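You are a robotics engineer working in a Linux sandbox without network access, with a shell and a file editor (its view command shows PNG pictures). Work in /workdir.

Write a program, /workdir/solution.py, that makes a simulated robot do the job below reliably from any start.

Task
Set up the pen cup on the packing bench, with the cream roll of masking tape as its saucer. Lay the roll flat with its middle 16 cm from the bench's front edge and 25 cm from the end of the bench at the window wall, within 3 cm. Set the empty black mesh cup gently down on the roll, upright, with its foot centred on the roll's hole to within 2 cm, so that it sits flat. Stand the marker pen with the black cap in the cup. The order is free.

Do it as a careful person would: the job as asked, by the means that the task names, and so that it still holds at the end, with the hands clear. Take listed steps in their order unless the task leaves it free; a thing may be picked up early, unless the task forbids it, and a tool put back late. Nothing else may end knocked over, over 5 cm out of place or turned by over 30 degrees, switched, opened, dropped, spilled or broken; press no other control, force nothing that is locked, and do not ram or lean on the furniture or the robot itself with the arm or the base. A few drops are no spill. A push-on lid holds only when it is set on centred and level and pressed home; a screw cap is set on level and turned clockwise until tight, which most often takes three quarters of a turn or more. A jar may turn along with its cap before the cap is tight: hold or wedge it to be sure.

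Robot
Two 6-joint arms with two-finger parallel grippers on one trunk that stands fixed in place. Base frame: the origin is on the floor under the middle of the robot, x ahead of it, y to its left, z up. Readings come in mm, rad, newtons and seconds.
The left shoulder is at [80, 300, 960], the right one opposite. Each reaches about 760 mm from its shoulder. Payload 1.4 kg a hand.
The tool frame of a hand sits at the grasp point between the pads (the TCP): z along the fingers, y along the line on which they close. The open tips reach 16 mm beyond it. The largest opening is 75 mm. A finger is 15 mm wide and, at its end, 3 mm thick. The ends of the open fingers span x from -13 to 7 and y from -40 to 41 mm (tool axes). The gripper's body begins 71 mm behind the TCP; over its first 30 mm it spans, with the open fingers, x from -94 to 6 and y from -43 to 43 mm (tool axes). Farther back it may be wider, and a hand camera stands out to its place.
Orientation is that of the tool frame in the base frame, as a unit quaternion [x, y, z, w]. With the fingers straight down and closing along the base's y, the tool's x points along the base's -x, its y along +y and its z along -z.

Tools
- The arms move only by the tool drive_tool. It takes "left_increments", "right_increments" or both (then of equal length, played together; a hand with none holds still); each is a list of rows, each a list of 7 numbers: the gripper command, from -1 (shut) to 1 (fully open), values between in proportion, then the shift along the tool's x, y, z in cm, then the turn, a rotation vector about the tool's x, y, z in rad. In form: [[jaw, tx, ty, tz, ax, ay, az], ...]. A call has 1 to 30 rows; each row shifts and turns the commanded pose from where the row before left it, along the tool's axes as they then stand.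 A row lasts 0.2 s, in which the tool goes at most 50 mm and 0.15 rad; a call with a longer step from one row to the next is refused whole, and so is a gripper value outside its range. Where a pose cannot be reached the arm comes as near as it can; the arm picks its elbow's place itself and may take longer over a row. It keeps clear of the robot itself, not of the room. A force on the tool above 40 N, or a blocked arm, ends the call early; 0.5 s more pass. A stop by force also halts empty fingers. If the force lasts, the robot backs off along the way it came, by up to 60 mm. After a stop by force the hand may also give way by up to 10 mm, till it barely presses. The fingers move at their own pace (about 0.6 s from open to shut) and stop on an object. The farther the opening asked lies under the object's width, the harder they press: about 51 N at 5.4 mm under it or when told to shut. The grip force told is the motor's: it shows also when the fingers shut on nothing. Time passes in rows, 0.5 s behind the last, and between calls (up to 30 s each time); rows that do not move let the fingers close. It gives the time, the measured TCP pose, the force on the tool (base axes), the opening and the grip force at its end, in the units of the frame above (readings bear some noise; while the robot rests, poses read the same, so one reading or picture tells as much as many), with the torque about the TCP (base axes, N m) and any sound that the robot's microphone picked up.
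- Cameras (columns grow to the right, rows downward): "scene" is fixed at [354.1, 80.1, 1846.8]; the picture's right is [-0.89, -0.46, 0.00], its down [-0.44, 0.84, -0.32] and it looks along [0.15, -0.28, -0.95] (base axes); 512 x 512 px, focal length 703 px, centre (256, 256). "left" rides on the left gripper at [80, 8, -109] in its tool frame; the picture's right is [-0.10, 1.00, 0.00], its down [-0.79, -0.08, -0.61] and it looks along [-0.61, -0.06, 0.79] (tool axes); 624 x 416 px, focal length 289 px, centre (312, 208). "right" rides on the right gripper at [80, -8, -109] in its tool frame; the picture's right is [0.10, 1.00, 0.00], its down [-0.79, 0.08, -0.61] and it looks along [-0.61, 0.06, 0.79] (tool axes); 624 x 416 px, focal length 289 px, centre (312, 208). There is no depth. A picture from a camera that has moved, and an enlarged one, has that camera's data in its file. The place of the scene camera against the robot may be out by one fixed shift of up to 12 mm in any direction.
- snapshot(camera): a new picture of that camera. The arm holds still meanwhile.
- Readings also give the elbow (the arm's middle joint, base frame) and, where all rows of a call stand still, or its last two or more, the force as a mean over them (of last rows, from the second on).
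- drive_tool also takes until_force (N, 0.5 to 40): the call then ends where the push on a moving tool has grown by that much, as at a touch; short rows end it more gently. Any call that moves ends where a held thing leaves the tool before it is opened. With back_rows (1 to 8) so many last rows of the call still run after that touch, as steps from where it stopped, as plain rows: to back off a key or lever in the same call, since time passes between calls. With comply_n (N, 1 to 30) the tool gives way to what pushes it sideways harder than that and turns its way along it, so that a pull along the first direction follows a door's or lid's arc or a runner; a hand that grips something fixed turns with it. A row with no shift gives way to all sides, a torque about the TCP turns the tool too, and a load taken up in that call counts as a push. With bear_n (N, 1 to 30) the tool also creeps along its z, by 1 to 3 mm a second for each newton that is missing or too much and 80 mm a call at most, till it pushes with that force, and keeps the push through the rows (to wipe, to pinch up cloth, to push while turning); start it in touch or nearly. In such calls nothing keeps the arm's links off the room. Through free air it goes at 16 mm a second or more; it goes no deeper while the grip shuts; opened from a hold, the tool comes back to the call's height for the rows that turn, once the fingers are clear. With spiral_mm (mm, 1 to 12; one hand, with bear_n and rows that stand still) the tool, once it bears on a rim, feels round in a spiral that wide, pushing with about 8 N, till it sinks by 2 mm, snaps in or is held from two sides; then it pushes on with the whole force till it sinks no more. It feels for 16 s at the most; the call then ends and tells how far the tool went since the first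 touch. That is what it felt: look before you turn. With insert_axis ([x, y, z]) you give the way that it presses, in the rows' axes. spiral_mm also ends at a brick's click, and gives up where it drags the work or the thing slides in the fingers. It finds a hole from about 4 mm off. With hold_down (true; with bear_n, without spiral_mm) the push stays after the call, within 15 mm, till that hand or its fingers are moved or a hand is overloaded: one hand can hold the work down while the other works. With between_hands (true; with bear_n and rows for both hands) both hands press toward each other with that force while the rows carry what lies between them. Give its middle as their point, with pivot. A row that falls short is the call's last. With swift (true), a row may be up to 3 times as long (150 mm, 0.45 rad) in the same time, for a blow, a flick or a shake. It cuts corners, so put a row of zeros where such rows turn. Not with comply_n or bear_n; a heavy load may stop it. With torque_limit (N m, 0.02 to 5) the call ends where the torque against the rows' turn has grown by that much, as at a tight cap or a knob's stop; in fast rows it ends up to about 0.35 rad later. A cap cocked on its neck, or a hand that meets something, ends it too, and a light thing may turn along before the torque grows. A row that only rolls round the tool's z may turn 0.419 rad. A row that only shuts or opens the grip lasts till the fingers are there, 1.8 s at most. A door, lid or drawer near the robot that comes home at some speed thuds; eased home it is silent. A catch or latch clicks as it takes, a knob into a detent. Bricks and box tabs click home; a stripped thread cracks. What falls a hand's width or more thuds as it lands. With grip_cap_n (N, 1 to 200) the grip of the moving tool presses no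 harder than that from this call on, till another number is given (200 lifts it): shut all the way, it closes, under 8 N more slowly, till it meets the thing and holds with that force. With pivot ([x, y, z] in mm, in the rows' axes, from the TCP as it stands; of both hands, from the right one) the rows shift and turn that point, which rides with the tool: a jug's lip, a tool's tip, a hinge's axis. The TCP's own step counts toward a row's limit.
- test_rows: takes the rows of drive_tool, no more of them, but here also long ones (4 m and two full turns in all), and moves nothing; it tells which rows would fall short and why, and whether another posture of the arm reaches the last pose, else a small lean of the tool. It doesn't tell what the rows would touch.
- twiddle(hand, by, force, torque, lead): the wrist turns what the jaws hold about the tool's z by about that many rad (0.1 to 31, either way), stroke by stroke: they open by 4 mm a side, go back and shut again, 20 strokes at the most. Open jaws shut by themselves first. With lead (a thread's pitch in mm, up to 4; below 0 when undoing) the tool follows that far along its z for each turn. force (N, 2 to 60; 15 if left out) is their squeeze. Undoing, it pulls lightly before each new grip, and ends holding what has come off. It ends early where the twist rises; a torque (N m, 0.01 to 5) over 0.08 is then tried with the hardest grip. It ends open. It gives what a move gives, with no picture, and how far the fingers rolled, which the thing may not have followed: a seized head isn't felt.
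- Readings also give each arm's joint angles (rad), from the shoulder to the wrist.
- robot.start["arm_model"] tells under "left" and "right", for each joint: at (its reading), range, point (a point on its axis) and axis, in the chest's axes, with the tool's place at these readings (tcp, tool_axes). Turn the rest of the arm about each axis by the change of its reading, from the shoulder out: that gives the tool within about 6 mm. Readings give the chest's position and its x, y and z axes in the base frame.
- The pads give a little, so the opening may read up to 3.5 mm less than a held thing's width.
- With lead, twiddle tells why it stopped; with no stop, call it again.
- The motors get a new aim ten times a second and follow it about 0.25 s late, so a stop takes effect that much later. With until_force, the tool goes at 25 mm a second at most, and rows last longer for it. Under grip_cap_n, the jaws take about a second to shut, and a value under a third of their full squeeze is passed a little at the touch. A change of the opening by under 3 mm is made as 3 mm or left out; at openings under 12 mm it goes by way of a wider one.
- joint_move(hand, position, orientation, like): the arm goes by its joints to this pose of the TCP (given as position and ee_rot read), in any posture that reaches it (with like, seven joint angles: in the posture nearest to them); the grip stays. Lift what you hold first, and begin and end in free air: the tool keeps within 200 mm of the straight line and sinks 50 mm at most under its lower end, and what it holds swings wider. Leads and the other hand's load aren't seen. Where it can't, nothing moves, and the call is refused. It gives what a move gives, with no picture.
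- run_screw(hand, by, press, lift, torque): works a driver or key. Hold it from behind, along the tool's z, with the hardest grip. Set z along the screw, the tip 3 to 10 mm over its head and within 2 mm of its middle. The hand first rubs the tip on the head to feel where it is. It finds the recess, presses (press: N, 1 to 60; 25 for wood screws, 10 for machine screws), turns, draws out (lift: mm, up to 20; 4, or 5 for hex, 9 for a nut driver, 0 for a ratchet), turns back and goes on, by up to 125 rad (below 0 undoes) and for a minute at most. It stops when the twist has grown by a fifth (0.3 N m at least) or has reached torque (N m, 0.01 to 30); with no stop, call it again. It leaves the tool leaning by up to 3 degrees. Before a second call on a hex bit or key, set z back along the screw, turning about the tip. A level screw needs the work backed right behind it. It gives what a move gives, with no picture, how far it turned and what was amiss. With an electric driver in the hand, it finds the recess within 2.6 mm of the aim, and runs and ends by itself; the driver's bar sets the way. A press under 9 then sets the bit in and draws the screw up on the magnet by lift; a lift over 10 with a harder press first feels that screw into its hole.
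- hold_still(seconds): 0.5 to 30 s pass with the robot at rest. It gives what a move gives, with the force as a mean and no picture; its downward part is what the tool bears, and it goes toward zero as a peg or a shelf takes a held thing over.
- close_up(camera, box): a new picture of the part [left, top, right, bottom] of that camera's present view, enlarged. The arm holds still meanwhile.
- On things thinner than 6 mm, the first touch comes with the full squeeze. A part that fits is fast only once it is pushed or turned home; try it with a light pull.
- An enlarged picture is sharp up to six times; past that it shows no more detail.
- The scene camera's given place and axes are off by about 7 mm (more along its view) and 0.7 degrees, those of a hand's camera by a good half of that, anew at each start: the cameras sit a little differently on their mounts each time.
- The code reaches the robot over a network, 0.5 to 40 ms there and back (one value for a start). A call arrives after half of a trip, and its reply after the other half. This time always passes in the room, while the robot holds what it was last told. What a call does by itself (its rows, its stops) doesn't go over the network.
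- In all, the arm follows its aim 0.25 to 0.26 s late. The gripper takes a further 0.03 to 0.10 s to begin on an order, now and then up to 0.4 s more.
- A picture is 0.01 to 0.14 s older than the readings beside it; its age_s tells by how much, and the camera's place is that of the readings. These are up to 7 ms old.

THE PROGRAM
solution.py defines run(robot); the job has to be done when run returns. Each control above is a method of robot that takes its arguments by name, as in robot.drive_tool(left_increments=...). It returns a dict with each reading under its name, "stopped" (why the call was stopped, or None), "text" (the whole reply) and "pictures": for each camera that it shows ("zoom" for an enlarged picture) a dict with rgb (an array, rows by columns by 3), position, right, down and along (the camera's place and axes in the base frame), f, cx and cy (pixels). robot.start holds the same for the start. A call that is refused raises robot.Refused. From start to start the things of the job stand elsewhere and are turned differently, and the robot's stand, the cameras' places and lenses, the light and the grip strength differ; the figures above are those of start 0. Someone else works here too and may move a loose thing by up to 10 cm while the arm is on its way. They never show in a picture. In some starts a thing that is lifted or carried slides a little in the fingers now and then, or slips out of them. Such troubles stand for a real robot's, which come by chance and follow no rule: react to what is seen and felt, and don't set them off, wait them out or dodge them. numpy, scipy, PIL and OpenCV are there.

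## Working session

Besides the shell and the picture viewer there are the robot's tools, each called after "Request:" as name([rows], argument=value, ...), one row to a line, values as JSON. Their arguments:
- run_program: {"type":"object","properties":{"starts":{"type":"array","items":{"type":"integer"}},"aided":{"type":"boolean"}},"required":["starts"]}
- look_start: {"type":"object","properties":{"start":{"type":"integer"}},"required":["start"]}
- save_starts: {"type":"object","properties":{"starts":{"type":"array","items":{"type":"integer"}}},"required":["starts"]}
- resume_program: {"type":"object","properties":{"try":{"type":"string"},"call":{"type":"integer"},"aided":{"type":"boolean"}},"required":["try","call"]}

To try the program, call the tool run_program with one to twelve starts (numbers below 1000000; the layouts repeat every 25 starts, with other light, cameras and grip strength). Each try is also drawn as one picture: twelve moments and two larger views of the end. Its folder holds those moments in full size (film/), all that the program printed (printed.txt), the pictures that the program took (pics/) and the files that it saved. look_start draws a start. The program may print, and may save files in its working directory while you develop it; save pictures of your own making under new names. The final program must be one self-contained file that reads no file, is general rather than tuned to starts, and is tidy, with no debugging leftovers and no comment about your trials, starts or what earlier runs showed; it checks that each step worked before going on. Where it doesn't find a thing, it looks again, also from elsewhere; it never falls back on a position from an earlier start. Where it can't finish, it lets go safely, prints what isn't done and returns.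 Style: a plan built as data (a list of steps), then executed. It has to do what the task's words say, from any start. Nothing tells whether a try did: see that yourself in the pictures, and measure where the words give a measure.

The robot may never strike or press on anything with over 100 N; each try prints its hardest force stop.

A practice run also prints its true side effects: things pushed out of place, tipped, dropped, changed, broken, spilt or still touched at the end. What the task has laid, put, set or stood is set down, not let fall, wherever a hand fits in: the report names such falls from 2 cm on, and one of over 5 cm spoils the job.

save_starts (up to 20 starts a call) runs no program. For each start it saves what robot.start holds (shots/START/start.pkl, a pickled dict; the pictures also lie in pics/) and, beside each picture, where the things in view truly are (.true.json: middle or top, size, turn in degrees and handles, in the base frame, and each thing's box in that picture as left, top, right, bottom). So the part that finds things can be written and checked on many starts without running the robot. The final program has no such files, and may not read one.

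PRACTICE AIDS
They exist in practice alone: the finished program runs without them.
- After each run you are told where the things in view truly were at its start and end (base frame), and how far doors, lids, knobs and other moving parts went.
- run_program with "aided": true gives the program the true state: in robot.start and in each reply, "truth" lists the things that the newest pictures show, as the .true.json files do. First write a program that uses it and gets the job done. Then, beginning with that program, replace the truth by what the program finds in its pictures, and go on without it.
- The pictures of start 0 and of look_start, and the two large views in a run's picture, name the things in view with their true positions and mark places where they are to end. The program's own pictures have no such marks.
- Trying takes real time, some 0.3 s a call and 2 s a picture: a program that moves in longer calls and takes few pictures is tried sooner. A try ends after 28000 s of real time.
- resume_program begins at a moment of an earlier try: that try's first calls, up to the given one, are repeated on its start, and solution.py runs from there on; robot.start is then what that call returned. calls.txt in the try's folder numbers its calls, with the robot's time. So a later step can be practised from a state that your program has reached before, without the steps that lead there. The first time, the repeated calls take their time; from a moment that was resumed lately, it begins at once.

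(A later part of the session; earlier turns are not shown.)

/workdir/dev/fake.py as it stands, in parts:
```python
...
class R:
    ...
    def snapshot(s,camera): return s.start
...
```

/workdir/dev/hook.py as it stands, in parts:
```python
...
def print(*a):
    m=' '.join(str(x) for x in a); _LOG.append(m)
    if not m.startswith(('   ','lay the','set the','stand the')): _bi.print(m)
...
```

```bash
cd /workdir && cat src/2_hand.py
```

```text
# ---------------------------------------------------------------- the arms

UPPER_ARM, FOREARM, ELBOW_BEND, WRIST_LINK = 264.0, 252.1, 0.24, 74.0
WRIST = np.array([-44.0, 0.0, -166.5])
FULL_OPENING = 75.0
FINGER_TIP = np.array([[6, 0, 16], [6, 3, 16], [-6, 0, 16], [-6, 3, 16]], float)
FINGER_BLADE = np.array([[6, 7, -11], [-22, 6, -2], [6, 14, -27], [-40, 12, -25], [6, 21, -42], [6, 25, -58],
                         [6, 0, -58], [-60, 18, -45], [-60, 0, -45], [-90, 22, -60], [-90, 0, -60]], float)
PALM = np.array([[x, y, z] for x in (8, -44, -94) for y in (-48, 0, 48) for z in (-62, -92)], float)
HOUSING = np.array([[x, y, z] for x, y in ((-10, 0), (-44, 34), (-44, -34), (-78, 0)) for z in (-125, -165, -205)]
                   + [[-135, 0, -165], [-135, 0, -205]], float)
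CAMERA = np.array([[x, y, z] for x in (74, 108) for y in (-23, 23) for z in (-100, -136)] + [[35, 0, -128]], float)


@dataclass
class Pose:
    """The place and the axes (columns) of a tool, or of many."""
    at: np.ndarray
    axes: np.ndarray

    def __getitem__(self, index):
        return Pose(self.at[index], self.axes[index])

    def moved(self, shift):
        return Pose(self.at + shift, self.axes)

    def carry(self, points):
        """Points given in the tool's frame, in the base frame."""
        return self.at[..., None, :] + points @ np.swapaxes(self.axes, -1, -2)

    @property
    def heading(self):
        """The level direction in which the fingers lean, or would if they were raised."""
        return unit(np.cross(self.axes[..., 1], UP))


def tilted(heading, tilt):
    """The tool's axes with the fingers raised by tilt from straight down towards a level heading."""
    across = np.cross(UP, heading)
    fingers = np.sin(tilt) * heading - np.cos(tilt) * UP
    return np.c_[np.cross(across, fingers), across, fingers]


def turning(stages, share):
    """The axes at these shares of an even turn through the stages."""
    return Slerp(np.linspace(0, 1, len(stages)), Rotation.from_matrix(stages))(share).as_matrix()


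def both_fingers(points, opening):
    points = points + [0, opening / 2, 0]
    return points, points * [1, -1, 1]


def finger_edges(opening):
    """The fingers' outline as the hand's camera sees it: points, tangents and inward directions."""
    strokes = (((6, 0.6, 14.4), (6, 1.9, 14.4), 3, (0, 0, -1)), ((6, 2.8, 12.4), (6, 7.2, -12.1), 10, (0, -1, 0)),
               ((6, 7.2, -12.1), (6, 20, -42.7), 10, (0, -1, 0)), ((-8, -0.3, 12.3), (-40, 1, -25.7), 12, (0, 1, 0)))
    points = np.concatenate([np.linspace(a, b, n) for a, b, n, _ in strokes])
    tangents = np.concatenate([np.tile(unit(np.subtract(b, a)), (n, 1)) for a, b, n, _ in strokes])
    inward = np.concatenate([np.tile(way, (n, 1)) for _, _, n, way in strokes])
    return (np.concatenate(both_fingers(points, opening)), np.concatenate(both_fingers(tangents, 0)),
            np.concatenate(both_fingers(inward, 0)))


class Hand:
    """One arm. Its poses are told in the scene camera's frame; aim and read are in the robot's own."""

    def __init__(self, robot, name):
        self.robot, self.name = robot, name
        self.side = 1 if name == "left" else -1
        self.base = np.array(robot.start["chest position"]) + [60, 300 * self.side, 0]
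        self.bias, self.twist, self.matched = np.zeros(3), np.eye(3), False
        self.mounts, self.wood = [], None
        self.jaw, self.parked = 1.0, False
        self.load = self.origin = None
        self.note(robot.start)
        self.aim = self.read
        self.make_view(robot.start["pictures"][name])

    def note(self, reply):
        self.read = Pose(np.array(reply[self.name + "_position"], float),
                         Rotation.from_quat(reply[self.name + "_ee_rot"]).as_matrix())
        self.opening = reply[self.name + "_opening"]
        self.bearing = reply[self.name + "_wrist_force"][2]
        self.elbow = np.array(reply[self.name + "_elbow"], float)

    @property
    def pose(self):
        return Pose(self.read.at - self.bias, self.read.axes @ self.twist)

    @property
    def aimed(self):
        return Pose(self.aim.at - self.bias, self.aim.axes @ self.twist)

    def as_read(self, pose):
        return Pose(pose.at + self.bias, pose.axes @ self.twist.T)

    def outward(self, point):
        return unit(level(point - self.base))

    def joint_slack(self, read):
        """How far poses keep from the arm's limits, in mm of reach or hundredths of a rad."""
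        wrist = read.at + read.axes @ WRIST - self.base
        out = unit(level(wrist))
        x, z = read.axes[..., 0], read.axes[..., 2]
        swing = np.arcsin(np.clip(np.sum(z * np.cross(UP, out), -1), -1, 1))
        pitch = np.arctan2(np.sum(z * out, -1), z[..., 2]) % (2 * np.pi)
        unrolled = np.cos(pitch)[..., None] * out - np.sin(pitch)[..., None] * UP
        roll = np.arctan2(np.sum(x * np.cross(z, unrolled), -1), np.sum(x * unrolled, -1))
        ahead = np.sum(wrist * out, -1) - 20 - WRIST_LINK * np.sin(pitch)
        above = wrist[..., 2] - WRIST_LINK * np.cos(pitch)
        stretch = np.hypot(ahead, above)
        fold = np.arccos(np.clip((stretch ** 2 - UPPER_ARM ** 2 - FOREARM ** 2) / (2 * UPPER_ARM * FOREARM), -1, 1))
        shoulder = np.arctan2(ahead, above) - np.arctan2(FOREARM * np.sin(fold), UPPER_ARM + FOREARM * np.cos(fold))
        angles = np.min([1.536 - np.abs(pitch - shoulder - fold - ELBOW_BEND), 1.536 - np.abs(swing),
                         2.059 - np.abs(roll), 2.7 - fold, shoulder + 0.75], 0)
        return np.minimum(UPPER_ARM + FOREARM - stretch, 100 * angles)

    def slack(self, pose):
        return self.joint_slack(self.as_read(pose))

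    # -- moving

    def play(self, aims):
        """Sends one row for each of these poses (as read)."""
        rows = [[self.jaw, *(a.axes.T @ (b.at - a.at) / 10), *rotvec_of(a.axes.T @ b.axes)]
                for a, b in zip([self.aim, *aims], aims)]
        reply = self.robot.drive_tool(**{self.name + "_increments": np.array(rows).tolist()})
        self.note(reply)
        self.parked = False
        self.aim = self.read if reply["stopped"] or "out of reach" in reply["text"] else aims[-1]
        if reply["stopped"]:
            raise Trouble(f"the {self.name} hand was stopped: {reply['stopped']}")

    def drive(self, aims, pace):
        """Leads the aim through these poses (as read), easing in and out, at most pace mm a row."""
        places = np.array([self.aim.at, *aims.at])
        turns = Rotation.from_matrix([self.aim.axes, *aims.axes])
        effort = np.maximum(np.linalg.norm(np.diff(places, axis=0), axis=1) / pace,
                            (turns[1:] * turns[:-1].inv()).magnitude() / 0.11)
        clock = np.r_[0, np.cumsum(effort + 1e-6)]
        count = int(np.ceil(clock[-1])) + (2 if clock[-1] > 1.5 else 0)
        speeds = np.minimum(1, np.minimum(np.arange(1, count + 1), np.arange(count, 0, -1)) / 3)
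        times = np.minimum(np.cumsum(speeds) / speeds.sum(), 1) * clock[-1]
        steps = Pose(np.transpose([np.interp(times, clock, column) for column in places.T]),
                     Slerp(clock, turns)(times).as_matrix())
        least = min(1.0, self.joint_slack(self.aim) - 0.1)
        for _ in range(30):
            beyond = self.joint_slack(steps) < least
            steps.at[beyond] -= unit(steps.at[beyond] + steps.axes[beyond] @ WRIST - self.base)
        if beyond.any():
            raise Trouble(f"the {self.name} arm can't reach that far")
        for first in range(0, count, 30):
            self.play([steps[k] for k in range(first, min(count, first + 30))])

    def follow(self, path, pace=30.0):
        self.drive(self.as_read(path), pace)

    def nudge(self, shift, swing=np.zeros(3), pace=8.0):
        self.drive(Pose(np.array([self.aim.at + shift]), np.array([turn(swing) @ self.aim.axes])), pace)

    def reach(self, pose, within=2.0, pace=10.0, tries=5):
        """Goes straight to a near pose, and trims the aim until the soft joints have really got there."""
        for attempt in range(tries):
            miss, swing = pose.at - self.pose.at, rotvec_of(pose.axes @ self.pose.axes.T)
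            if norm(miss) < within and norm(swing) < 0.012 * within:
                return
            if attempt and norm(self.aim.at - self.read.at) > 30:
                break
            self.nudge(miss, swing, pace)
        if norm(pose.at - self.pose.at) > within + 7:
            raise Trouble(f"the {self.name} hand doesn't get where it is sent")

    def sink(self, pose, near):
        """Comes down on a pose in short steps, and tells how far over it the tool has come to rest. Friction in
        the joints halts it now and then, so a halt is a touch only this near the pose or under a clear load.
        After a touch it eases off, so that nothing springs when the fingers open."""
        lost = 0.0
        for _ in range(60):
            miss, swing = pose.at - self.pose.at, rotvec_of(pose.axes @ self.pose.axes.T)
            high = -miss[2]
            loaded = self.bearing > 5 or self.read.at[2] - self.aim.at[2] > 26
            touches = lost > 3 and (high < near or loaded)
            if touches:
                self.nudge((lost - 2) * UP)
            if touches or high < 0.8:
                return high
            step = float(np.clip(0.6 * (high - near), min(high + 0.7, 2.0 if near else 3.0), 12.0))
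            trim = 0.5 * (high > max(near, 4) and not lost)
            self.nudge(np.clip(trim * level(miss), -2, 2) - step * UP, trim * swing, pace=5.0)
            gone = high + pose.at[2] - self.pose.at[2]
            lost = lost + step - gone if gone < 0.4 * step else 0.0
        raise Trouble(f"the {self.name} hand doesn't come down")

    def set_jaw(self, opening):
        self.jaw = 2 * opening / FULL_OPENING - 1
        self.play([self.aim] * 2)

    # -- what it is made of and what it holds

    def hull(self, opening=None):
        """Points of the hand in the tool's frame: the finger tips, and all the rest."""
        opening = self.opening if opening is None else opening
        return (np.concatenate(both_fingers(FINGER_TIP, opening)),
                np.concatenate([*both_fingers(FINGER_BLADE, opening), PALM, HOUSING, CAMERA]))

    def hold(self, thing):
        pose = self.pose
        self.load = Thing(thing.shape, pose.axes.T @ (thing.middle - pose.at), pose.axes.T @ thing.axis)

    @property
    def held(self):
        pose = self.pose
        return Thing(self.load.shape, pose.at + pose.axes @ self.load.middle, pose.axes @ self.load.axis)

    def hide_from(self, view):
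        """Masks this arm in the scene camera's view."""
        pose = self.pose
        margin = (6 if self.matched else 25) * view.scale(pose.at)
        fingers = np.concatenate(both_fingers(np.r_[FINGER_TIP, FINGER_BLADE], self.opening))
        for part in (fingers, np.r_[PALM, HOUSING], CAMERA):
            view.hide(pose.carry(part), margin)
        wrist, ahead = pose.carry(WRIST[None])[0], pose.axes[:, 2]
        motor = wrist + 65 * unit(np.cross(ahead, np.cross(UP, self.outward(wrist))))
        for part in ([wrist, motor], [wrist, wrist - WRIST_LINK * ahead, self.elbow - self.bias]):
            view.hide(part, margin + 40 * view.scale(wrist))

    # -- its camera

    def look(self):
        return self.make_view(self.robot.snapshot(camera=self.name)["pictures"][self.name])

    def make_view(self, picture):
        view = View(picture, self.wood)
        self.wood = view.wood
        if len(self.mounts) < 5 and self.opening > 30 and self.load is None:
            self.find_mount(view)
        mount = np.median(self.mounts, 0) if self.mounts else np.zeros(3)
        pose, back = self.pose, self.read.axes.T
        view.eye = pose.at + pose.axes @ (back @ (view.eye - self.read.at) - mount)
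        view.axes = pose.axes @ back @ view.axes
        for finger in both_fingers(np.r_[FINGER_TIP, FINGER_BLADE], self.opening):
            view.hide(pose.carry(finger))
        view.hide(pose.carry(np.r_[PALM, [[6, -45, -52], [6, 45, -52]]]))
        return view

    def find_mount(self, view):
        """Measures how the camera sits, from where its picture shows the open fingers."""
        points, tangents, inward = finger_edges(self.opening)
        points, tangents, inward = self.read.carry(points), tangents @ self.read.axes.T, inward @ self.read.axes.T
        cues = np.full(len(points), DARK)
        shifts = RANDOM.normal(size=(5000, 3)) * 4.5
        maps = cv2.GaussianBlur(view.cues[DARK], (0, 0), 1.5)[None]
        shift = shifts[view.contrast(points + shifts[:, None], tangents, inward, cues, maps, 3).argmax()]
        for reach in (6, 4, 3, 2, 2):
            _, offset, weight, slope = view.pull(points + shift, tangents, inward, cues, reach)
            shift = shift + robust_step(slope, offset, weight, np.eye(3) / 30, shift, 1.0)
        if np.mean(weight * (np.abs(offset) < 1.2)) > 0.72:
            self.mounts.append(self.read.axes.T @ shift)

    def match(self, seen, known, pose):
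        """Corrects this arm's frame so that a thing seen from a pose falls where it is known to be."""
        lying = abs(known.axis[2]) < 0.5
        swing = swing_onto(*(level(thing.axis) if lying else thing.axis for thing in (seen, known)))
        self.bias = self.bias + pose.at + swing @ (seen.middle - pose.at) - known.middle
        self.twist = self.twist @ pose.axes.T @ swing @ pose.axes
        self.matched = True
```

```bash
cd /workdir && cat src/3_bench.py; cat build.sh; cat dev/hook.py
```

```text
# ---------------------------------------------------------------- the bench and the room over it

CELL, CLUTTER_HEIGHT, WALL_GAP = 5.0, 75.0, 115.0


def find_corner(view):
    """The front corner of the bench at the window wall, and the directions (back, along) away from it."""
    wood = ((view.warm > -0.17) & (view.light > -0.7)).astype(np.uint8)
    wood = cv2.morphologyEx(wood, cv2.MORPH_OPEN, np.ones((5, 5), np.uint8))
    contours = cv2.findContours(wood, cv2.RETR_EXTERNAL, cv2.CHAIN_APPROX_NONE)[0]
    if not contours:
        return None
    pixels = max(contours, key=cv2.contourArea)[:, 0].astype(float)
    pixels = pixels[view.shows(pixels)]
    points = view.on_plane(pixels, BENCH_TOP)
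    points = points[np.linalg.norm(points - view.eye, axis=1) < 1800]
    if len(points) < 100:
        return None
    best = None
    for yaw in np.radians(np.arange(-20, 20.1, 0.2)):
        ways = turn(yaw * UP)[:, :2].T
        depth = points @ ways.T
        edges = np.percentile(depth, 2, axis=0)
        on_edge = np.abs(depth - edges - 1) < 2.5
        if best is None or on_edge.sum() > best[0].sum():
            best = on_edge, depth, ways
    on_edge, depth, ways = best
    corner = BENCH_TOP * UP
    for k, way in enumerate(ways):
        if on_edge[:, k].sum() < 25 or np.ptp(depth[on_edge[:, k], 1 - k]) < 70:
            return None
        edge = np.median(depth[on_edge[:, k], k]) - 0.5 / view.scale(points.mean(0))
        # From outside an edge, the wood ends at the lower side of the slab.
        outside = max(0.0, edge - view.eye @ way)
        corner = corner + way * (edge + outside * SLAB / (view.eye[2] - BENCH_TOP))
    return corner, ways


class Bench:
    """The bench's corner, the things of the job, and a map of whatever else stands about."""

    def __init__(self, corner, ways):
        self.corner, self.ways = corner, ways
        self.goal = self.spot(FROM_FRONT, FROM_END)
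        self.things, self.pen_stands = {}, False
        cells = np.stack(np.meshgrid(np.arange(130), np.arange(150), indexing="ij"), -1)
        self.cells = corner + (cells + 0.5) * CELL @ ways
        self.free = np.full(self.cells.shape[:2], 1000.0)
        self.bare = np.zeros(self.cells.shape[:2])

    def spot(self, back, along):
        return self.corner + np.array([back, along]) @ self.ways

    def local(self, points):
        return (points - self.corner) @ self.ways.T

    def riders(self, shape):
        """The things that go along with this one."""
        return {CUP, PEN} if shape is CUP and self.pen_stands else {shape}

    def map_clutter(self, view):
        """Marks what is neither wood, nor flat white paper, nor a thing of the job."""
        seen = view.shows(view.project(self.cells))
        for thing in self.things.values():
            view.hide(thing.skin(), 4)
        pixels = view.project(self.cells)
        warm, light = view.warm[view.index(pixels)], view.light[view.index(pixels)]
        other = view.shows(pixels) & ((warm < -0.3) | (light < -0.6))
        paper = cv2.dilate((other & (light > 0.3)).astype(np.uint8), np.ones((3, 3), np.uint8)) > 0
        standing = cv2.morphologyEx((other & ~paper).astype(np.uint8), cv2.MORPH_OPEN, np.ones((3, 3), np.uint8))
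        self.free = cv2.distanceTransform(1 - standing, cv2.DIST_L2, 5) * CELL
        bare = np.pad((seen & ~paper & (standing == 0)).astype(np.uint8), 1)
        self.bare = cv2.distanceTransform(bare, cv2.DIST_L2, 5)[1:-1, 1:-1] * CELL

    @staticmethod
    def gap(points, thing):
        """The level distance of points from a thing."""
        half = level(thing.axis) * thing.shape.length / 2
        offset = level(points - thing.middle)
        share = np.clip(offset @ half / max(half @ half, 1e-6), -1, 1)
        return np.linalg.norm(offset - share[..., None] * half, axis=-1) - thing.shape.radius

    def lack(self, points, margin, without=(), floor=None):
        """How much higher each set of points would have to be to clear everything by the margin; floor is
        the margin over the bare bench where it is another."""
        local = self.local(points)
        need = np.where(local.min(-1) > -margin, BENCH_TOP + (margin if floor is None else floor), 0.0)
        cell = np.clip((local / CELL).astype(int), 0, np.array(self.free.shape) - 1)
        crowded = (self.free[cell[..., 0], cell[..., 1]] < margin) & (local.min(-1) > 0)
        need = np.where(crowded, BENCH_TOP + CLUTTER_HEIGHT + margin, need)
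        for shape, thing in self.things.items():
            if shape not in without:
                need = np.where(self.gap(points, thing) < margin, np.maximum(need, thing.top + margin), need)
        need = np.where(local[..., 1] < -WALL_GAP, 2000.0, need)
        return (need - points[..., 2]).max(-1)

    def lack_of(self, hand, pose, margin):
        """The same for a hand with its load."""
        points = np.concatenate([*hand.hull(), *([hand.load.skin()] if hand.load else [])])
        return self.lack(pose.carry(points), margin, self.riders(hand.load.shape) if hand.load else ())

    def crowding(self, points, without=(), floor=None):
        """A cost for each set of points that grows as it comes close to something; infinite if it touches."""
        return sum(np.where(self.lack(points, margin, without, floor) > 0, cost, 0.0)
                   for margin, cost in ((3, np.inf), (8, 25), (14, 10), (22, 4)))

    def has_room(self, thing, room):
        """Whether a thing would rest on bare bench, this far from the others and from the roll's place."""
        points = thing.skin()
        cell = np.clip((self.local(points) / CELL).astype(int), 0, np.array(self.bare.shape) - 1)
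        others = [other for other in self.things.values() if other.shape not in self.riders(thing.shape)]
        others.append(Thing(ROLL, self.goal, UP))
        return self.bare[tuple(cell.T)].min() > 18 and all(self.gap(points, other).min() > room for other in others)

    def route(self, hand, end, margin):
        """A path to a pose that keeps the hand and its load clear and in reach, and the load low and well over
        the bench where it can; None if there is none."""
        start, share = hand.aimed, np.linspace(0, 1, 25)
        out = hand.outward((start.at + end.at) / 2)
        aside = np.cross(UP, out)
        bends = [a * out + b * aside + c * UP for a in (0, -60, -120, 60) for b in (0, -80, 80) for c in (0, -30)]
        turns = [turning([start.axes, end.axes], share ** timing) for timing in (1.0, 0.5, 2.0)]
        turns.append(turning([start.axes, tilted(out, 0.6), end.axes], share))
        least, best = min(2.0, hand.slack(start) - 0.1), (np.inf, None)
        for bend in bends:
            places = start.at + np.outer(share, end.at - start.at) + np.outer(np.sin(np.pi * share), bend)
            run = np.r_[0, np.cumsum(np.linalg.norm(np.diff(level(places), axis=0), axis=1) + 2)]
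            for rank, axes in enumerate(turns):
                lack = np.maximum(self.lack_of(hand, Pose(places, axes), margin), 0)
                lift = (lack - 1.2 * np.abs(run[:, None] - run)).max(1)
                path = Pose(places + np.outer(lift, UP), axes)
                slack = hand.slack(path).min()
                cost = run[-1] + 4 * lift.max() + 60 * lift[[0, -1]].any() + 5 * max(0, 8 - slack) + 15 * rank
                if hand.load:
                    cost += 12 * np.maximum(0, 60 - self.local(path.carry(hand.load.middle[None]))).sum(-1).mean()
                if slack > least and cost < best[0]:
                    best = cost, Pose(np.array([*path.at, end.at]), np.array([*axes, end.axes]))
        return best[1]


# ---------------------------------------------------------------- ways to take a thing and to put it down

@dataclass
class Grasp:
    """A way to hold a thing, from which the tool's pose follows for any place of the thing."""
    tilt: float     # of the fingers from the thing's axis (roll, cup) or from straight down (pen)
    turn: float     # about the thing's axis
    side: int       # which wall, or towards which end of the pen the camera stands
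    offset: float = 0.0  # of the grip on the pen from its middle

    def pose(self, thing):
        return self.on_pen(thing) if thing.shape is PEN else self.on_wall(thing)

    def depth(self, shape):
        """How far the finger tips dip under the thing's top. A low finger follows a curved wall only a short way."""
        return 19.0 if shape is not CUP else float(np.clip(26 / np.tan(self.tilt), 6.5, 18))

    def hover(self, thing):
        """The way from the grasp to a pose clear over it."""
        return (self.depth(thing.shape) + 17) * (UP if thing.shape is PEN else thing.axis)

    def on_wall(self, thing):
        """One finger inside and one outside, with the part that dips in centred on the wall's tangent."""
        wall, depth = 46.5 if thing.shape is ROLL else 38.0, self.depth(thing.shape)
        ahead = turn(self.turn * thing.axis) @ swing_onto(UP, thing.axis)[:, 0]
        across = np.cross(thing.axis, ahead)
        sin, cos = np.sin(self.tilt), np.cos(self.tilt)
        fingers = sin * ahead - cos * thing.axis
        back = -depth * sin / cos
        front = 12 * cos + (depth - 12 * sin) * np.tan(np.radians(42) - self.tilt)
        corner = thing.along(thing.shape.length / 2 - depth) + self.side * wall * across - (back + front) / 2 * ahead
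        axes = np.c_[np.cross(across, fingers), across, fingers]
        return Pose(corner - axes @ FINGER_TIP[0], axes)

    def on_pen(self, thing):
        """Across the barrel, with the finger tips just over the bench."""
        way = self.side * thing.axis
        across = unit(np.cross(-UP, way))
        frame = turn(self.turn * way) @ np.c_[way, across, np.cross(way, across)]
        depth = PEN.radius - 3.0 - PEN_OPENING / 2 * abs(np.sin(self.turn)) * 0.8
        lowest = 16 * np.cos(self.tilt) + 6 * abs(np.sin(self.tilt))
        at = thing.middle - (self.offset + 9 * np.sin(self.tilt)) * way + (depth - lowest) * frame[:, 2]
        return Pose(at, frame @ turn([0, self.tilt, 0]))


PEN_OPENING, PEN_GRIP = 36.0, 48.0
OPENING = {ROLL: 50.0, CUP: 40.0, PEN: PEN_OPENING}
WIDTH = {ROLL: (13.0, 26.0), CUP: (1.2, 14.0), PEN: (11.0, 22.0)}
HOVER = 36.0
# The cup's foot is hardly wider than the roll's hole. It stands firm when it is a little off the middle, so that
# one side bears well, and when the pen leans to that side.
CUP_OFFSET, CUP_FLOOR, PEN_LEAN = 5.0, 5.0, np.radians(12)


def grasps(shape, to_stand):
    """All ways to hold a thing, each with a cost. A pen that is to stand is held at an end, cap away if it can be."""
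    if shape is PEN:
        if to_stand:
            return [(Grasp(np.radians(tilt), np.radians(roll), side, PEN_GRIP),
                     1.6 * abs(roll) + 0.3 * abs(tilt - 8) + 1.2 * max(0, -tilt) + 35 * (side < 0))
                    for tilt in range(-14, 31, 4) for roll in range(-16, 17, 4) for side in (1, -1)]
        return [(Grasp(np.radians(tilt), np.radians(roll), side, offset),
                 1.6 * abs(roll) + 0.3 * abs(tilt) + 0.2 * abs(offset))
                for tilt in range(-48, 41, 8) for roll in range(-24, 25, 6) for side in (1, -1)
                for offset in (0, 45, -45)]
    best, steepest = (30, 50) if shape is ROLL else (38, 80)
    return [(Grasp(np.radians(tilt), np.radians(heading), side), 0.8 * abs(tilt - best) + (side < 0))
            for tilt in range(14, steepest + 1, 2) for heading in range(0, 360, 10) for side in (1, -1)]


def strain(hand, pose, lift):
    """A cost for each pose that the arm has to reach, also lifted: infinite if it can't, high if it hardly can."""
    slack = np.minimum(hand.slack(pose), hand.slack(pose.moved(lift)) + 2)
    askew = 1 - np.sum(pose.heading * hand.outward(pose.at), -1)
    return np.where(slack < 4.5, np.inf, 1.5 * np.maximum(0, 16 - slack) + 6 * np.maximum(0, 8 - slack) + 4 * askew)


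@dataclass
class Placing:
    """How a held thing is to end after coming down from so much higher: its point anchor at the spot, its
    direction up pointing towards, and, if it matters, one more of its directions roughly along another. The
    thing's own point and directions are given in the tool's frame."""
    anchor: np.ndarray
    up: np.ndarray
    spot: np.ndarray
    towards: np.ndarray
    lift: float
    along: tuple = ()

    def best(self, bench, hand, shape, near=None):
        """The cheapest pose of the tool for it, or the one turned least from a near pose, and its cost."""
        axes = turn(np.outer(np.radians(np.arange(0, 360, 5)), self.towards)) @ swing_onto(self.up, self.towards)
        if near is not None:
            axes = (swing_onto(near.axes @ self.up, self.towards) @ near.axes)[None]
        elif self.along:
            axes = axes[axes @ self.along[0] @ self.along[1] > 0.96]
        poses = Pose(self.spot - axes @ self.anchor, axes)
        cost = strain(hand, poses, self.lift * UP)
        if near is None and np.isfinite(cost).any():
            handled = {PEN, CUP} if shape is PEN else bench.riders(shape)
            cost = cost + bench.crowding(poses.carry(hand.hull(OPENING[shape])[1]), handled)
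        return poses[cost.argmin()], cost.min()


def flat_on(spot, pointing=None):
    """Makes the placing that stands a held roll or cup on a spot, or lays a held pen there, pointing so."""
    def placing(load, was_up):
        if load.shape is PEN:
            up = unit(was_up - (was_up @ load.axis) * load.axis)
            return Placing(load.middle - PEN.radius * up, up, spot, UP, HOVER, (load.axis, unit(level(pointing))))
        return Placing(load.along(-load.shape.length / 2), load.axis, spot, UP, HOVER + 8)
    return placing


def into(cup, way):
    """Makes the placing that stands a held pen on the middle of the cup's floor, leaning in a level direction."""
    def placing(load, _):
        down = np.sign(load.axis @ load.middle) * load.axis
        return Placing(load.middle + PEN.length / 2 * down, -down, cup.foot + CUP_FLOOR * UP,
                       np.cos(PEN_LEAN) * UP + np.sin(PEN_LEAN) * way, CUP.length + 26)
    return placing

#!/bin/bash
cd /workdir; cat src/1_see.py src/2_hand.py src/3_bench.py src/4_job.py > dev/sol.py; cp dev/sol.py solution.py
if [ "$1" = dev ]; then cat dev/hook.py $2 >> solution.py; fi
python3 -c "import solution" && wc -l solution.py


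# ======== development hook ========
import pickle as _pk, time as _tm, traceback as _tb
import builtins as _bi
_LOG=[]
def print(*a):
    m=' '.join(str(x) for x in a); _LOG.append(m)
    if not m.startswith(('   ','lay the','set the','stand the')): _bi.print(m)
np.set_printoptions(precision=1,suppress=True,linewidth=220)
_T={}; _LOOKS=[]; _S={'t':0,'n':0,'npic':0,'job':None}
_NAME={'roll':'masking tape','cup':'pen pot','pen':'marker pen'}
def _tr():
    return ' '.join(f"{k}{[int(x) for x in _T[n]['centre']]}t{_T[n]['tilt']}" for k,n in _NAME.items() if n in _T)
class _Proxy:
    def __init__(s,r): s._r=r; s.start=r.start; s.Refused=r.Refused; s._up(r.start)
    def _up(s,rep):
        for t in rep.get('truth',[]) or []:
            o=_T.get(t['name']); _T[t['name']]=t; j=_S['job']
            if o and j and t['name'] in _NAME.values() and norm(np.subtract(o['centre'],t['centre']))>8 and not any(h.load and _NAME[h.load.shape.name]==t['name'] for h in j.hands) and _S.get('rel')!=t['name']:
                print(f"   ** TRUE MOVE {t['name']} {o['centre']} yaw {o['yaw']} -> {t['centre']} yaw {t['yaw']} call {_S['n']} tag {_S.get('tag')}")
            if _S.get('rel')==t['name']: _S['rel']=None
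        _S['t']=rep.get('t',_S['t'])
    def __getattr__(s,n):
        f=getattr(s._r,n)
        def g(**k):
            rep=f(**k); _S['rep']=rep; s._up(rep); _S['n']+=1
            if rep.get('stopped') or 'sound' in rep.get('text','').lower() or 'short' in rep.get('text',''): print('   !! call',_S['n'],rep.get('stopped'),[l for l in rep['text'].split('\n') if not l.startswith(('left_','right_','chest','t:')) and 'allow a turn' not in l])
            return rep
        return g
_vi=View.__init__
def _vinit(s,picture,wood=None):
    _vi(s,picture,wood); s._png=cv2.imencode('.png',picture['rgb'])[1]; s._pic={k:v for k,v in picture.items() if k!='rgb'}; s._id=_S['npic']; _S['npic']+=1; s._fits=[]; _S['view']=s
    _LOOKS.append(dict(png=s._png,pic=s._pic,wood=wood,fits=s._fits,truth={k:dict(_T[n]) for k,n in _NAME.items() if n in _T},call=_S['n'],tag=_S.get('tag')))
View.__init__=_vinit
def _rec(v,fit,guess=None):
    v._fits.append(dict(eye=v.eye,axes=v.axes,hidden=cv2.imencode('.png',v.hidden)[1],shape=fit.shape.name,middle=fit.middle,axis=fit.axis,q=fit.quality,share=fit.share,guess=None if guess is None else (guess.middle,guess.axis),tag=_S.get('tag')))
_se=View.search
def _search(s,shape,*a,**k):
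    _S['in']=True; f=_se(s,shape,*a,**k); _S['in']=False; _rec(s,f,_S.pop('guess',None))
    print(f"      v{s._id} search {shape.name} {f.middle} {f.axis.round(2).tolist()} q{f.quality:.2f} s{f.share:.2f}"); return f
View.search=_search
_sn=View.search_near
def _near(s,g,*a,**k): _S['guess']=g; return _sn(s,g,*a,**k)
View.search_near=_near
_rf=View.refine
def _refine(s,g,*a,**k):
    f=_rf(s,g,*a,**k)
    if not _S.get('in'): _rec(s,f,g); print(f"      v{s._id} refine {f.shape.name} d{f.middle-g.middle} q{f.quality:.2f} s{f.share:.2f}")
    return f
View.refine=_refine
def _wrap(cls,name,after):
    f=getattr(cls,name)
    def g(s,*a,**k):
        old=_S.get('tag')
        if cls is Job: _S['tag']=name
        try: r=f(s,*a,**k)
        finally: _S['tag']=old
        m=after(s,r,*a,**k)
        if m: print(f"   [{_S['n']} t{_S['t']:.0f}] {name}: {m}")
        return r
    setattr(cls,name,g)
_deg=lambda R:np.degrees(rotvec_of(R))
def _err(t):
    n=_NAME[t.shape.name]
    return t.middle-_T[n]['centre']-_S.get('off',0) if n in _T else None
def _sv(s,r):
    if _NAME['roll'] in _T: _S['off']=level(s.things[ROLL].middle-_T[_NAME['roll']]['centre'])
    m=f"corner {s.bench.corner[:2]} {np.degrees(np.arctan2(s.bench.ways[0][1],s.bench.ways[0][0])):.1f} dz {s.scene_shift[2]:.1f} "+' '.join(f"{t.shape.name} {s.bench.local(t.middle)} z{t.middle[2]:.0f} t{np.degrees(t.tilt):.0f}" for t in s.things.values())+f" stands {s.bench.pen_stands} TRUE {_tr()}"
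    return m
_wrap(Job,'survey',_sv)
_wrap(Hand,'match',lambda s,r,seen,known,pose:f"{s.name} {seen.shape.name} d{seen.middle-known.middle} {np.degrees(angle_between(seen.axis,known.axis)):.1f}deg bias {s.bias} twist {_deg(s.twist)} mounts {len(s.mounts)}")
_wrap(Hand,'sink',lambda s,r,pose,*a:f"miss {s.pose.at-pose.at} {_deg(s.pose.axes@pose.axes.T)} lag {s.read.at-s.aim.at} F {s.bearing}")
_wrap(Hand,'reach',lambda s,r,pose,*a,**k:f"miss {s.pose.at-pose.at} {_deg(s.pose.axes@pose.axes.T)} lag {s.read.at-s.aim.at}" if norm(s.pose.at-pose.at)>(a[0] if a else 2) else None)
_wrap(Hand,'set_jaw',lambda s,r,o:f"{o:.0f} -> {s.opening}" if o==0 else None)
_wrap(Job,'choose',lambda s,r,*a:None if r[0] is None else f"{r[0].name} tilt {np.degrees(r[1].tilt):.0f} turn {np.degrees(r[1].turn):.0f} side {r[1].side}")
_wrap(Job,'check_load',lambda s,r,h,*a:f"{h.load.middle} {h.load.axis.round(3).tolist()} tilt {np.degrees(h.held.tilt):.1f} err {_err(h.held)} open {h.opening} TRUE {_tr()}")
_ji=Job.__init__
def _jinit(s,r): _ji(s,r); _S['job']=s
Job.__init__=_jinit
_jr=Job.release
def _rel(s,h):
    _S['rel']=n=_NAME[h.load.shape.name]; a=_T[n]['centre'] if n in _T else None; _jr(s,h)
    if a: print('   release',n,'fell',np.subtract(_T[n]['centre'],a))
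Job.release=_rel
_wrap(Job,'recheck',lambda s,r,sh:'saw '+' '.join(x.name for x in r))
for _n in ('sight','release','make_safe'): _wrap(Job,_n,lambda *a:None)
_PL=[]
_pl=Hand.play
def _play(s,rows):
    try: _pl(s,rows)
    finally: _PL.append(dict(n=_S['n'],t=_S['t'],hand=s.name,aim=s.aim.at.copy(),aimR=s.aim.axes.copy(),read=s.read.at.copy(),readR=s.read.axes.copy(),pose=s.pose.at.copy(),force=_S['rep'].get(s.name+'_wrist_force'),q=_S['rep'].get(s.name+'_joint angles'),open=s.opening,rows=len(rows),sink=_S.get('sink'),load=s.load and s.load.shape.name,truth={k:(_T[n]['centre'],_T[n]['tilt']) for k,n in _NAME.items() if n in _T}))
Hand.play=_play
_sk=Hand.sink
def _sink(s,pose,*a,**k):
    _S['sink']=(_S['n'],pose.at.copy())
    try: return _sk(s,pose,*a,**k)
    finally: _S['sink']=None
Hand.sink=_sink
_run=run
def run(robot):
    t0=_tm.process_time()
    try: _run(_Proxy(robot))
    except Exception: _tb.print_exc(); print(_tb.format_exc()); print('CRASH')
    print('cpu',round(_tm.process_time()-t0,1),'calls',_S['n'],'pics',_S['npic'])
    open('log.txt','w').write('\n'.join(_LOG)+'\n')
    _pk.dump(_LOOKS,open('looks.pkl','wb')); _pk.dump(_PL,open('plays.pkl','wb'))
```

```bash
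cd /workdir && ls runs/017_start117 runs/017_start117/film | head -40; sed -n 95,135p runs/017_start117/calls.txt | tr '\n' ';'; ls runs/017_start117/pics | grep png | tail -50 | tr '\n' ' '
```

```text
runs/017_start117:
calls.txt
film
film.png
pics
printed.txt
solution.py

runs/017_start117/film:
00_0s.png
01_13s.png
02_45s.png
03_68s.png
04_97s.png
05_139s.png
06_174s.png
07_232s.png
08_260s.png
09_279s.png
10_312s.png
11_333s.png
95 99.7 s snapshot;96 102.0 s drive_tool;97 103.9 s drive_tool;98 103.9 s snapshot;99 104.0 s snapshot;100 106.0 s drive_tool;101 106.8 s drive_tool;102 106.8 s snapshot;103 108.5 s drive_tool;104 109.6 s drive_tool;105 110.3 s drive_tool;106 110.4 s snapshot;107 111.3 s drive_tool;108 112.0 s drive_tool;109 112.8 s drive_tool;110 113.6 s drive_tool;111 114.3 s drive_tool;112 115.0 s drive_tool;113 116.2 s drive_tool;114 118.1 s drive_tool;115 119.5 s drive_tool;116 119.5 s snapshot;117 119.7 s snapshot;118 122.1 s drive_tool;119 123.4 s drive_tool;120 125.8 s drive_tool;121 130.4 s drive_tool;122 130.4 s snapshot;123 130.8 s close_up;124 131.3 s close_up;125 132.9 s close_up;126 134.4 s drive_tool;127 139.4 s drive_tool;128 139.4 s snapshot;129 139.5 s snapshot;130 145.5 s drive_tool;131 145.5 s snapshot;132 150.6 s drive_tool;133 151.9 s drive_tool;134 152.8 s drive_tool;135 153.8 s drive_tool;116_right.png 121_right.png 132_right.png 133_scene.png 139_scene.png 140_zoom.png 141_zoom.png 142_zoom.png 146_right.png 147_scene.png 149_scene.png 162_scene.png 163_zoom.png 164_zoom.png 165_zoom.png 169_right.png 170_scene.png 172_scene.png 184_scene.png 185_zoom.png 186_zoom.png 187_zoom.png 190_right.png 191_scene.png 193_scene.png 205_scene.png 206_zoom.png 207_zoom.png 208_zoom.png 211_right.png 212_scene.png 214_scene.png 226_scene.png 227_zoom.png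 228_zoom.png 229_zoom.png 232_right.png 233_scene.png 235_scene.png 247_scene.png 248_zoom.png 249_zoom.png 250_zoom.png 253_right.png 254_scene.png 256_scene.png 268_scene.png 269_zoom.png 270_zoom.png 271_zoom.png 
```

View /workdir/runs/017_start117/film.png

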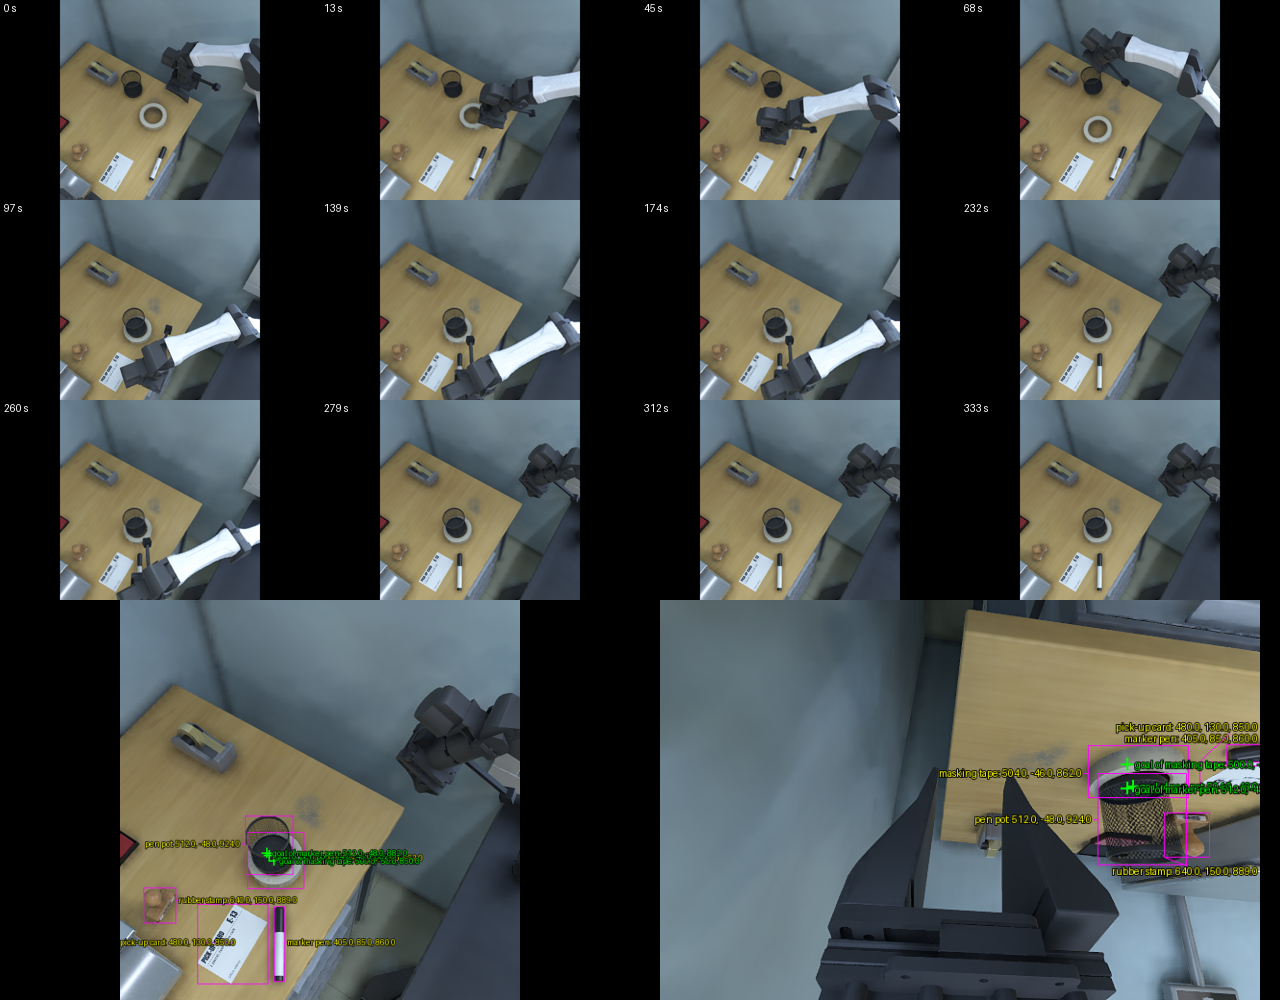

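```bash
cd /workdir && cat > dev/res.py <<'EOF'

_run2=run
def run(robot):
    st=robot.start
    for n in ('left','right'):
        if n not in st['pictures']:
            st['pictures'][n]=robot.snapshot(camera=n)['pictures'][n]
    _bi.print([k for k in st])
    _run2(robot)
EOF
./build.sh dev dev/res.py; cat dev/pl.py
```

```text
1572 solution.py
"""pl.py RUN START from to : plays"""
import sys,glob,pickle,numpy as np
sys.path.insert(0,'/workdir/dev'); import sol
np.set_printoptions(precision=1,suppress=True,linewidth=220)
d=glob.glob(f'/workdir/runs/{int(sys.argv[1]):03d}_start{sys.argv[2]}')[0]
P=pickle.load(open(d+'/plays.pkl','rb'))
for p in P:
    if int(sys.argv[3])<=p['n']<=int(sys.argv[4]):
        h=sol.Hand.__new__(sol.Hand); h.base=np.array([60,300 if p['hand']=='left' else -300,960.])
        print(p['n'],p['hand'][0],p['rows'],'read',p['read'],'lag',p['read']-p['aim'],'z',p['readR'][:,2].round(2).tolist(),'sl %.0f'%h.joint_slack(sol.Pose(p['aim'],p['aimR'])),'q',np.round(p['q'],2).tolist(),'op',p['open'],'Fz',p['force'][2],p['truth'].get('pen'))
```

Request:
resume_program(try="017_start117", call=121, aided=true)

```text
start 117: the program ran to its end; ended at 383 s after 152 calls; force stops 0; side effects: none; picture: runs/018_start117/film.png
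truly, at the start (base frame, mm): masking tape middle [484.0, -130.0, 862.0], turned 94.0 degrees; pen pot middle [633.0, -194.0, 899.0], turned -33.0 degrees; marker pen middle [361.0, 21.0, 859.0], turned -80.0 degrees; pick-up card middle [480.0, 130.0, 850.0], turned -86.0 degrees; rubber stamp middle [640.0, 150.0, 889.0], turned -82.0 degrees; parcel scale middle [755.0, 400.0, 1060.0], turned -90.0 degrees; top drawer middle [561.0, 30.0, 641.0], slid to 0.0 (shut 0.0, open 328.0); tape dispenser middle [800.0, -180.0, 886.0], turned 0.0 degrees; ink pad middle [804.0, 130.0, 857.0], turned -90.0 degrees
truly, at the end (base frame, mm): masking tape middle [504.0, -46.0, 862.0], turned 97.0 degrees; pen pot middle [512.0, -48.0, 924.0], turned 1.0 degrees; marker pen middle [405.0, 85.0, 860.0], turned -56.0 degrees; parcel scale tare button middle [556.0, 340.0, 914.0], slid to -0.0 (shut 0.0, open 2.0); pick-up card middle [480.0, 130.0, 850.0], turned -86.0 degrees; rubber stamp middle [640.0, 150.0, 889.0], turned -82.0 degrees
truly, parts that move: top drawer slides from 0 (shut) to 328 (open) mm: 0 at the start, 0 to 0 on the way, 0 at the end; second drawer slides from 0 (shut) to 328 (open) mm: 0 at the start, 0 to 0 on the way, 0 at the end; parcel scale tare button slides from 0 (shut) to 2 (open) mm: -0 at the start, -0 to -0 on the way, -0 at the end
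['stopped', 'text', 't', 'left_position', 'left_ee_rot', 'left_wrist_force', 'left_moment', 'left_opening', 'left_finger_force', 'left_joint angles', 'left_elbow', 'right_position', 'right_ee_rot', 'right_wrist_force', 'right_moment', 'right_opening', 'right_finger_force', 'right_joint angles', 'right_elbow', "right joints allow a turn about the tool's z of", 'chest position', 'chest axes', 'truth', 'pictures', 'arm_model']
the right hand doesn't get where it is sent
the right hand doesn't get where it is sent
the right hand doesn't get where it is sent
the right hand doesn't get where it is sent
the right hand doesn't get where it is sent
the right hand doesn't get where it is sent
the right hand doesn't get where it is sent
not done: stand the pen in the cup
cpu 40.8 calls 150 pics 59
```

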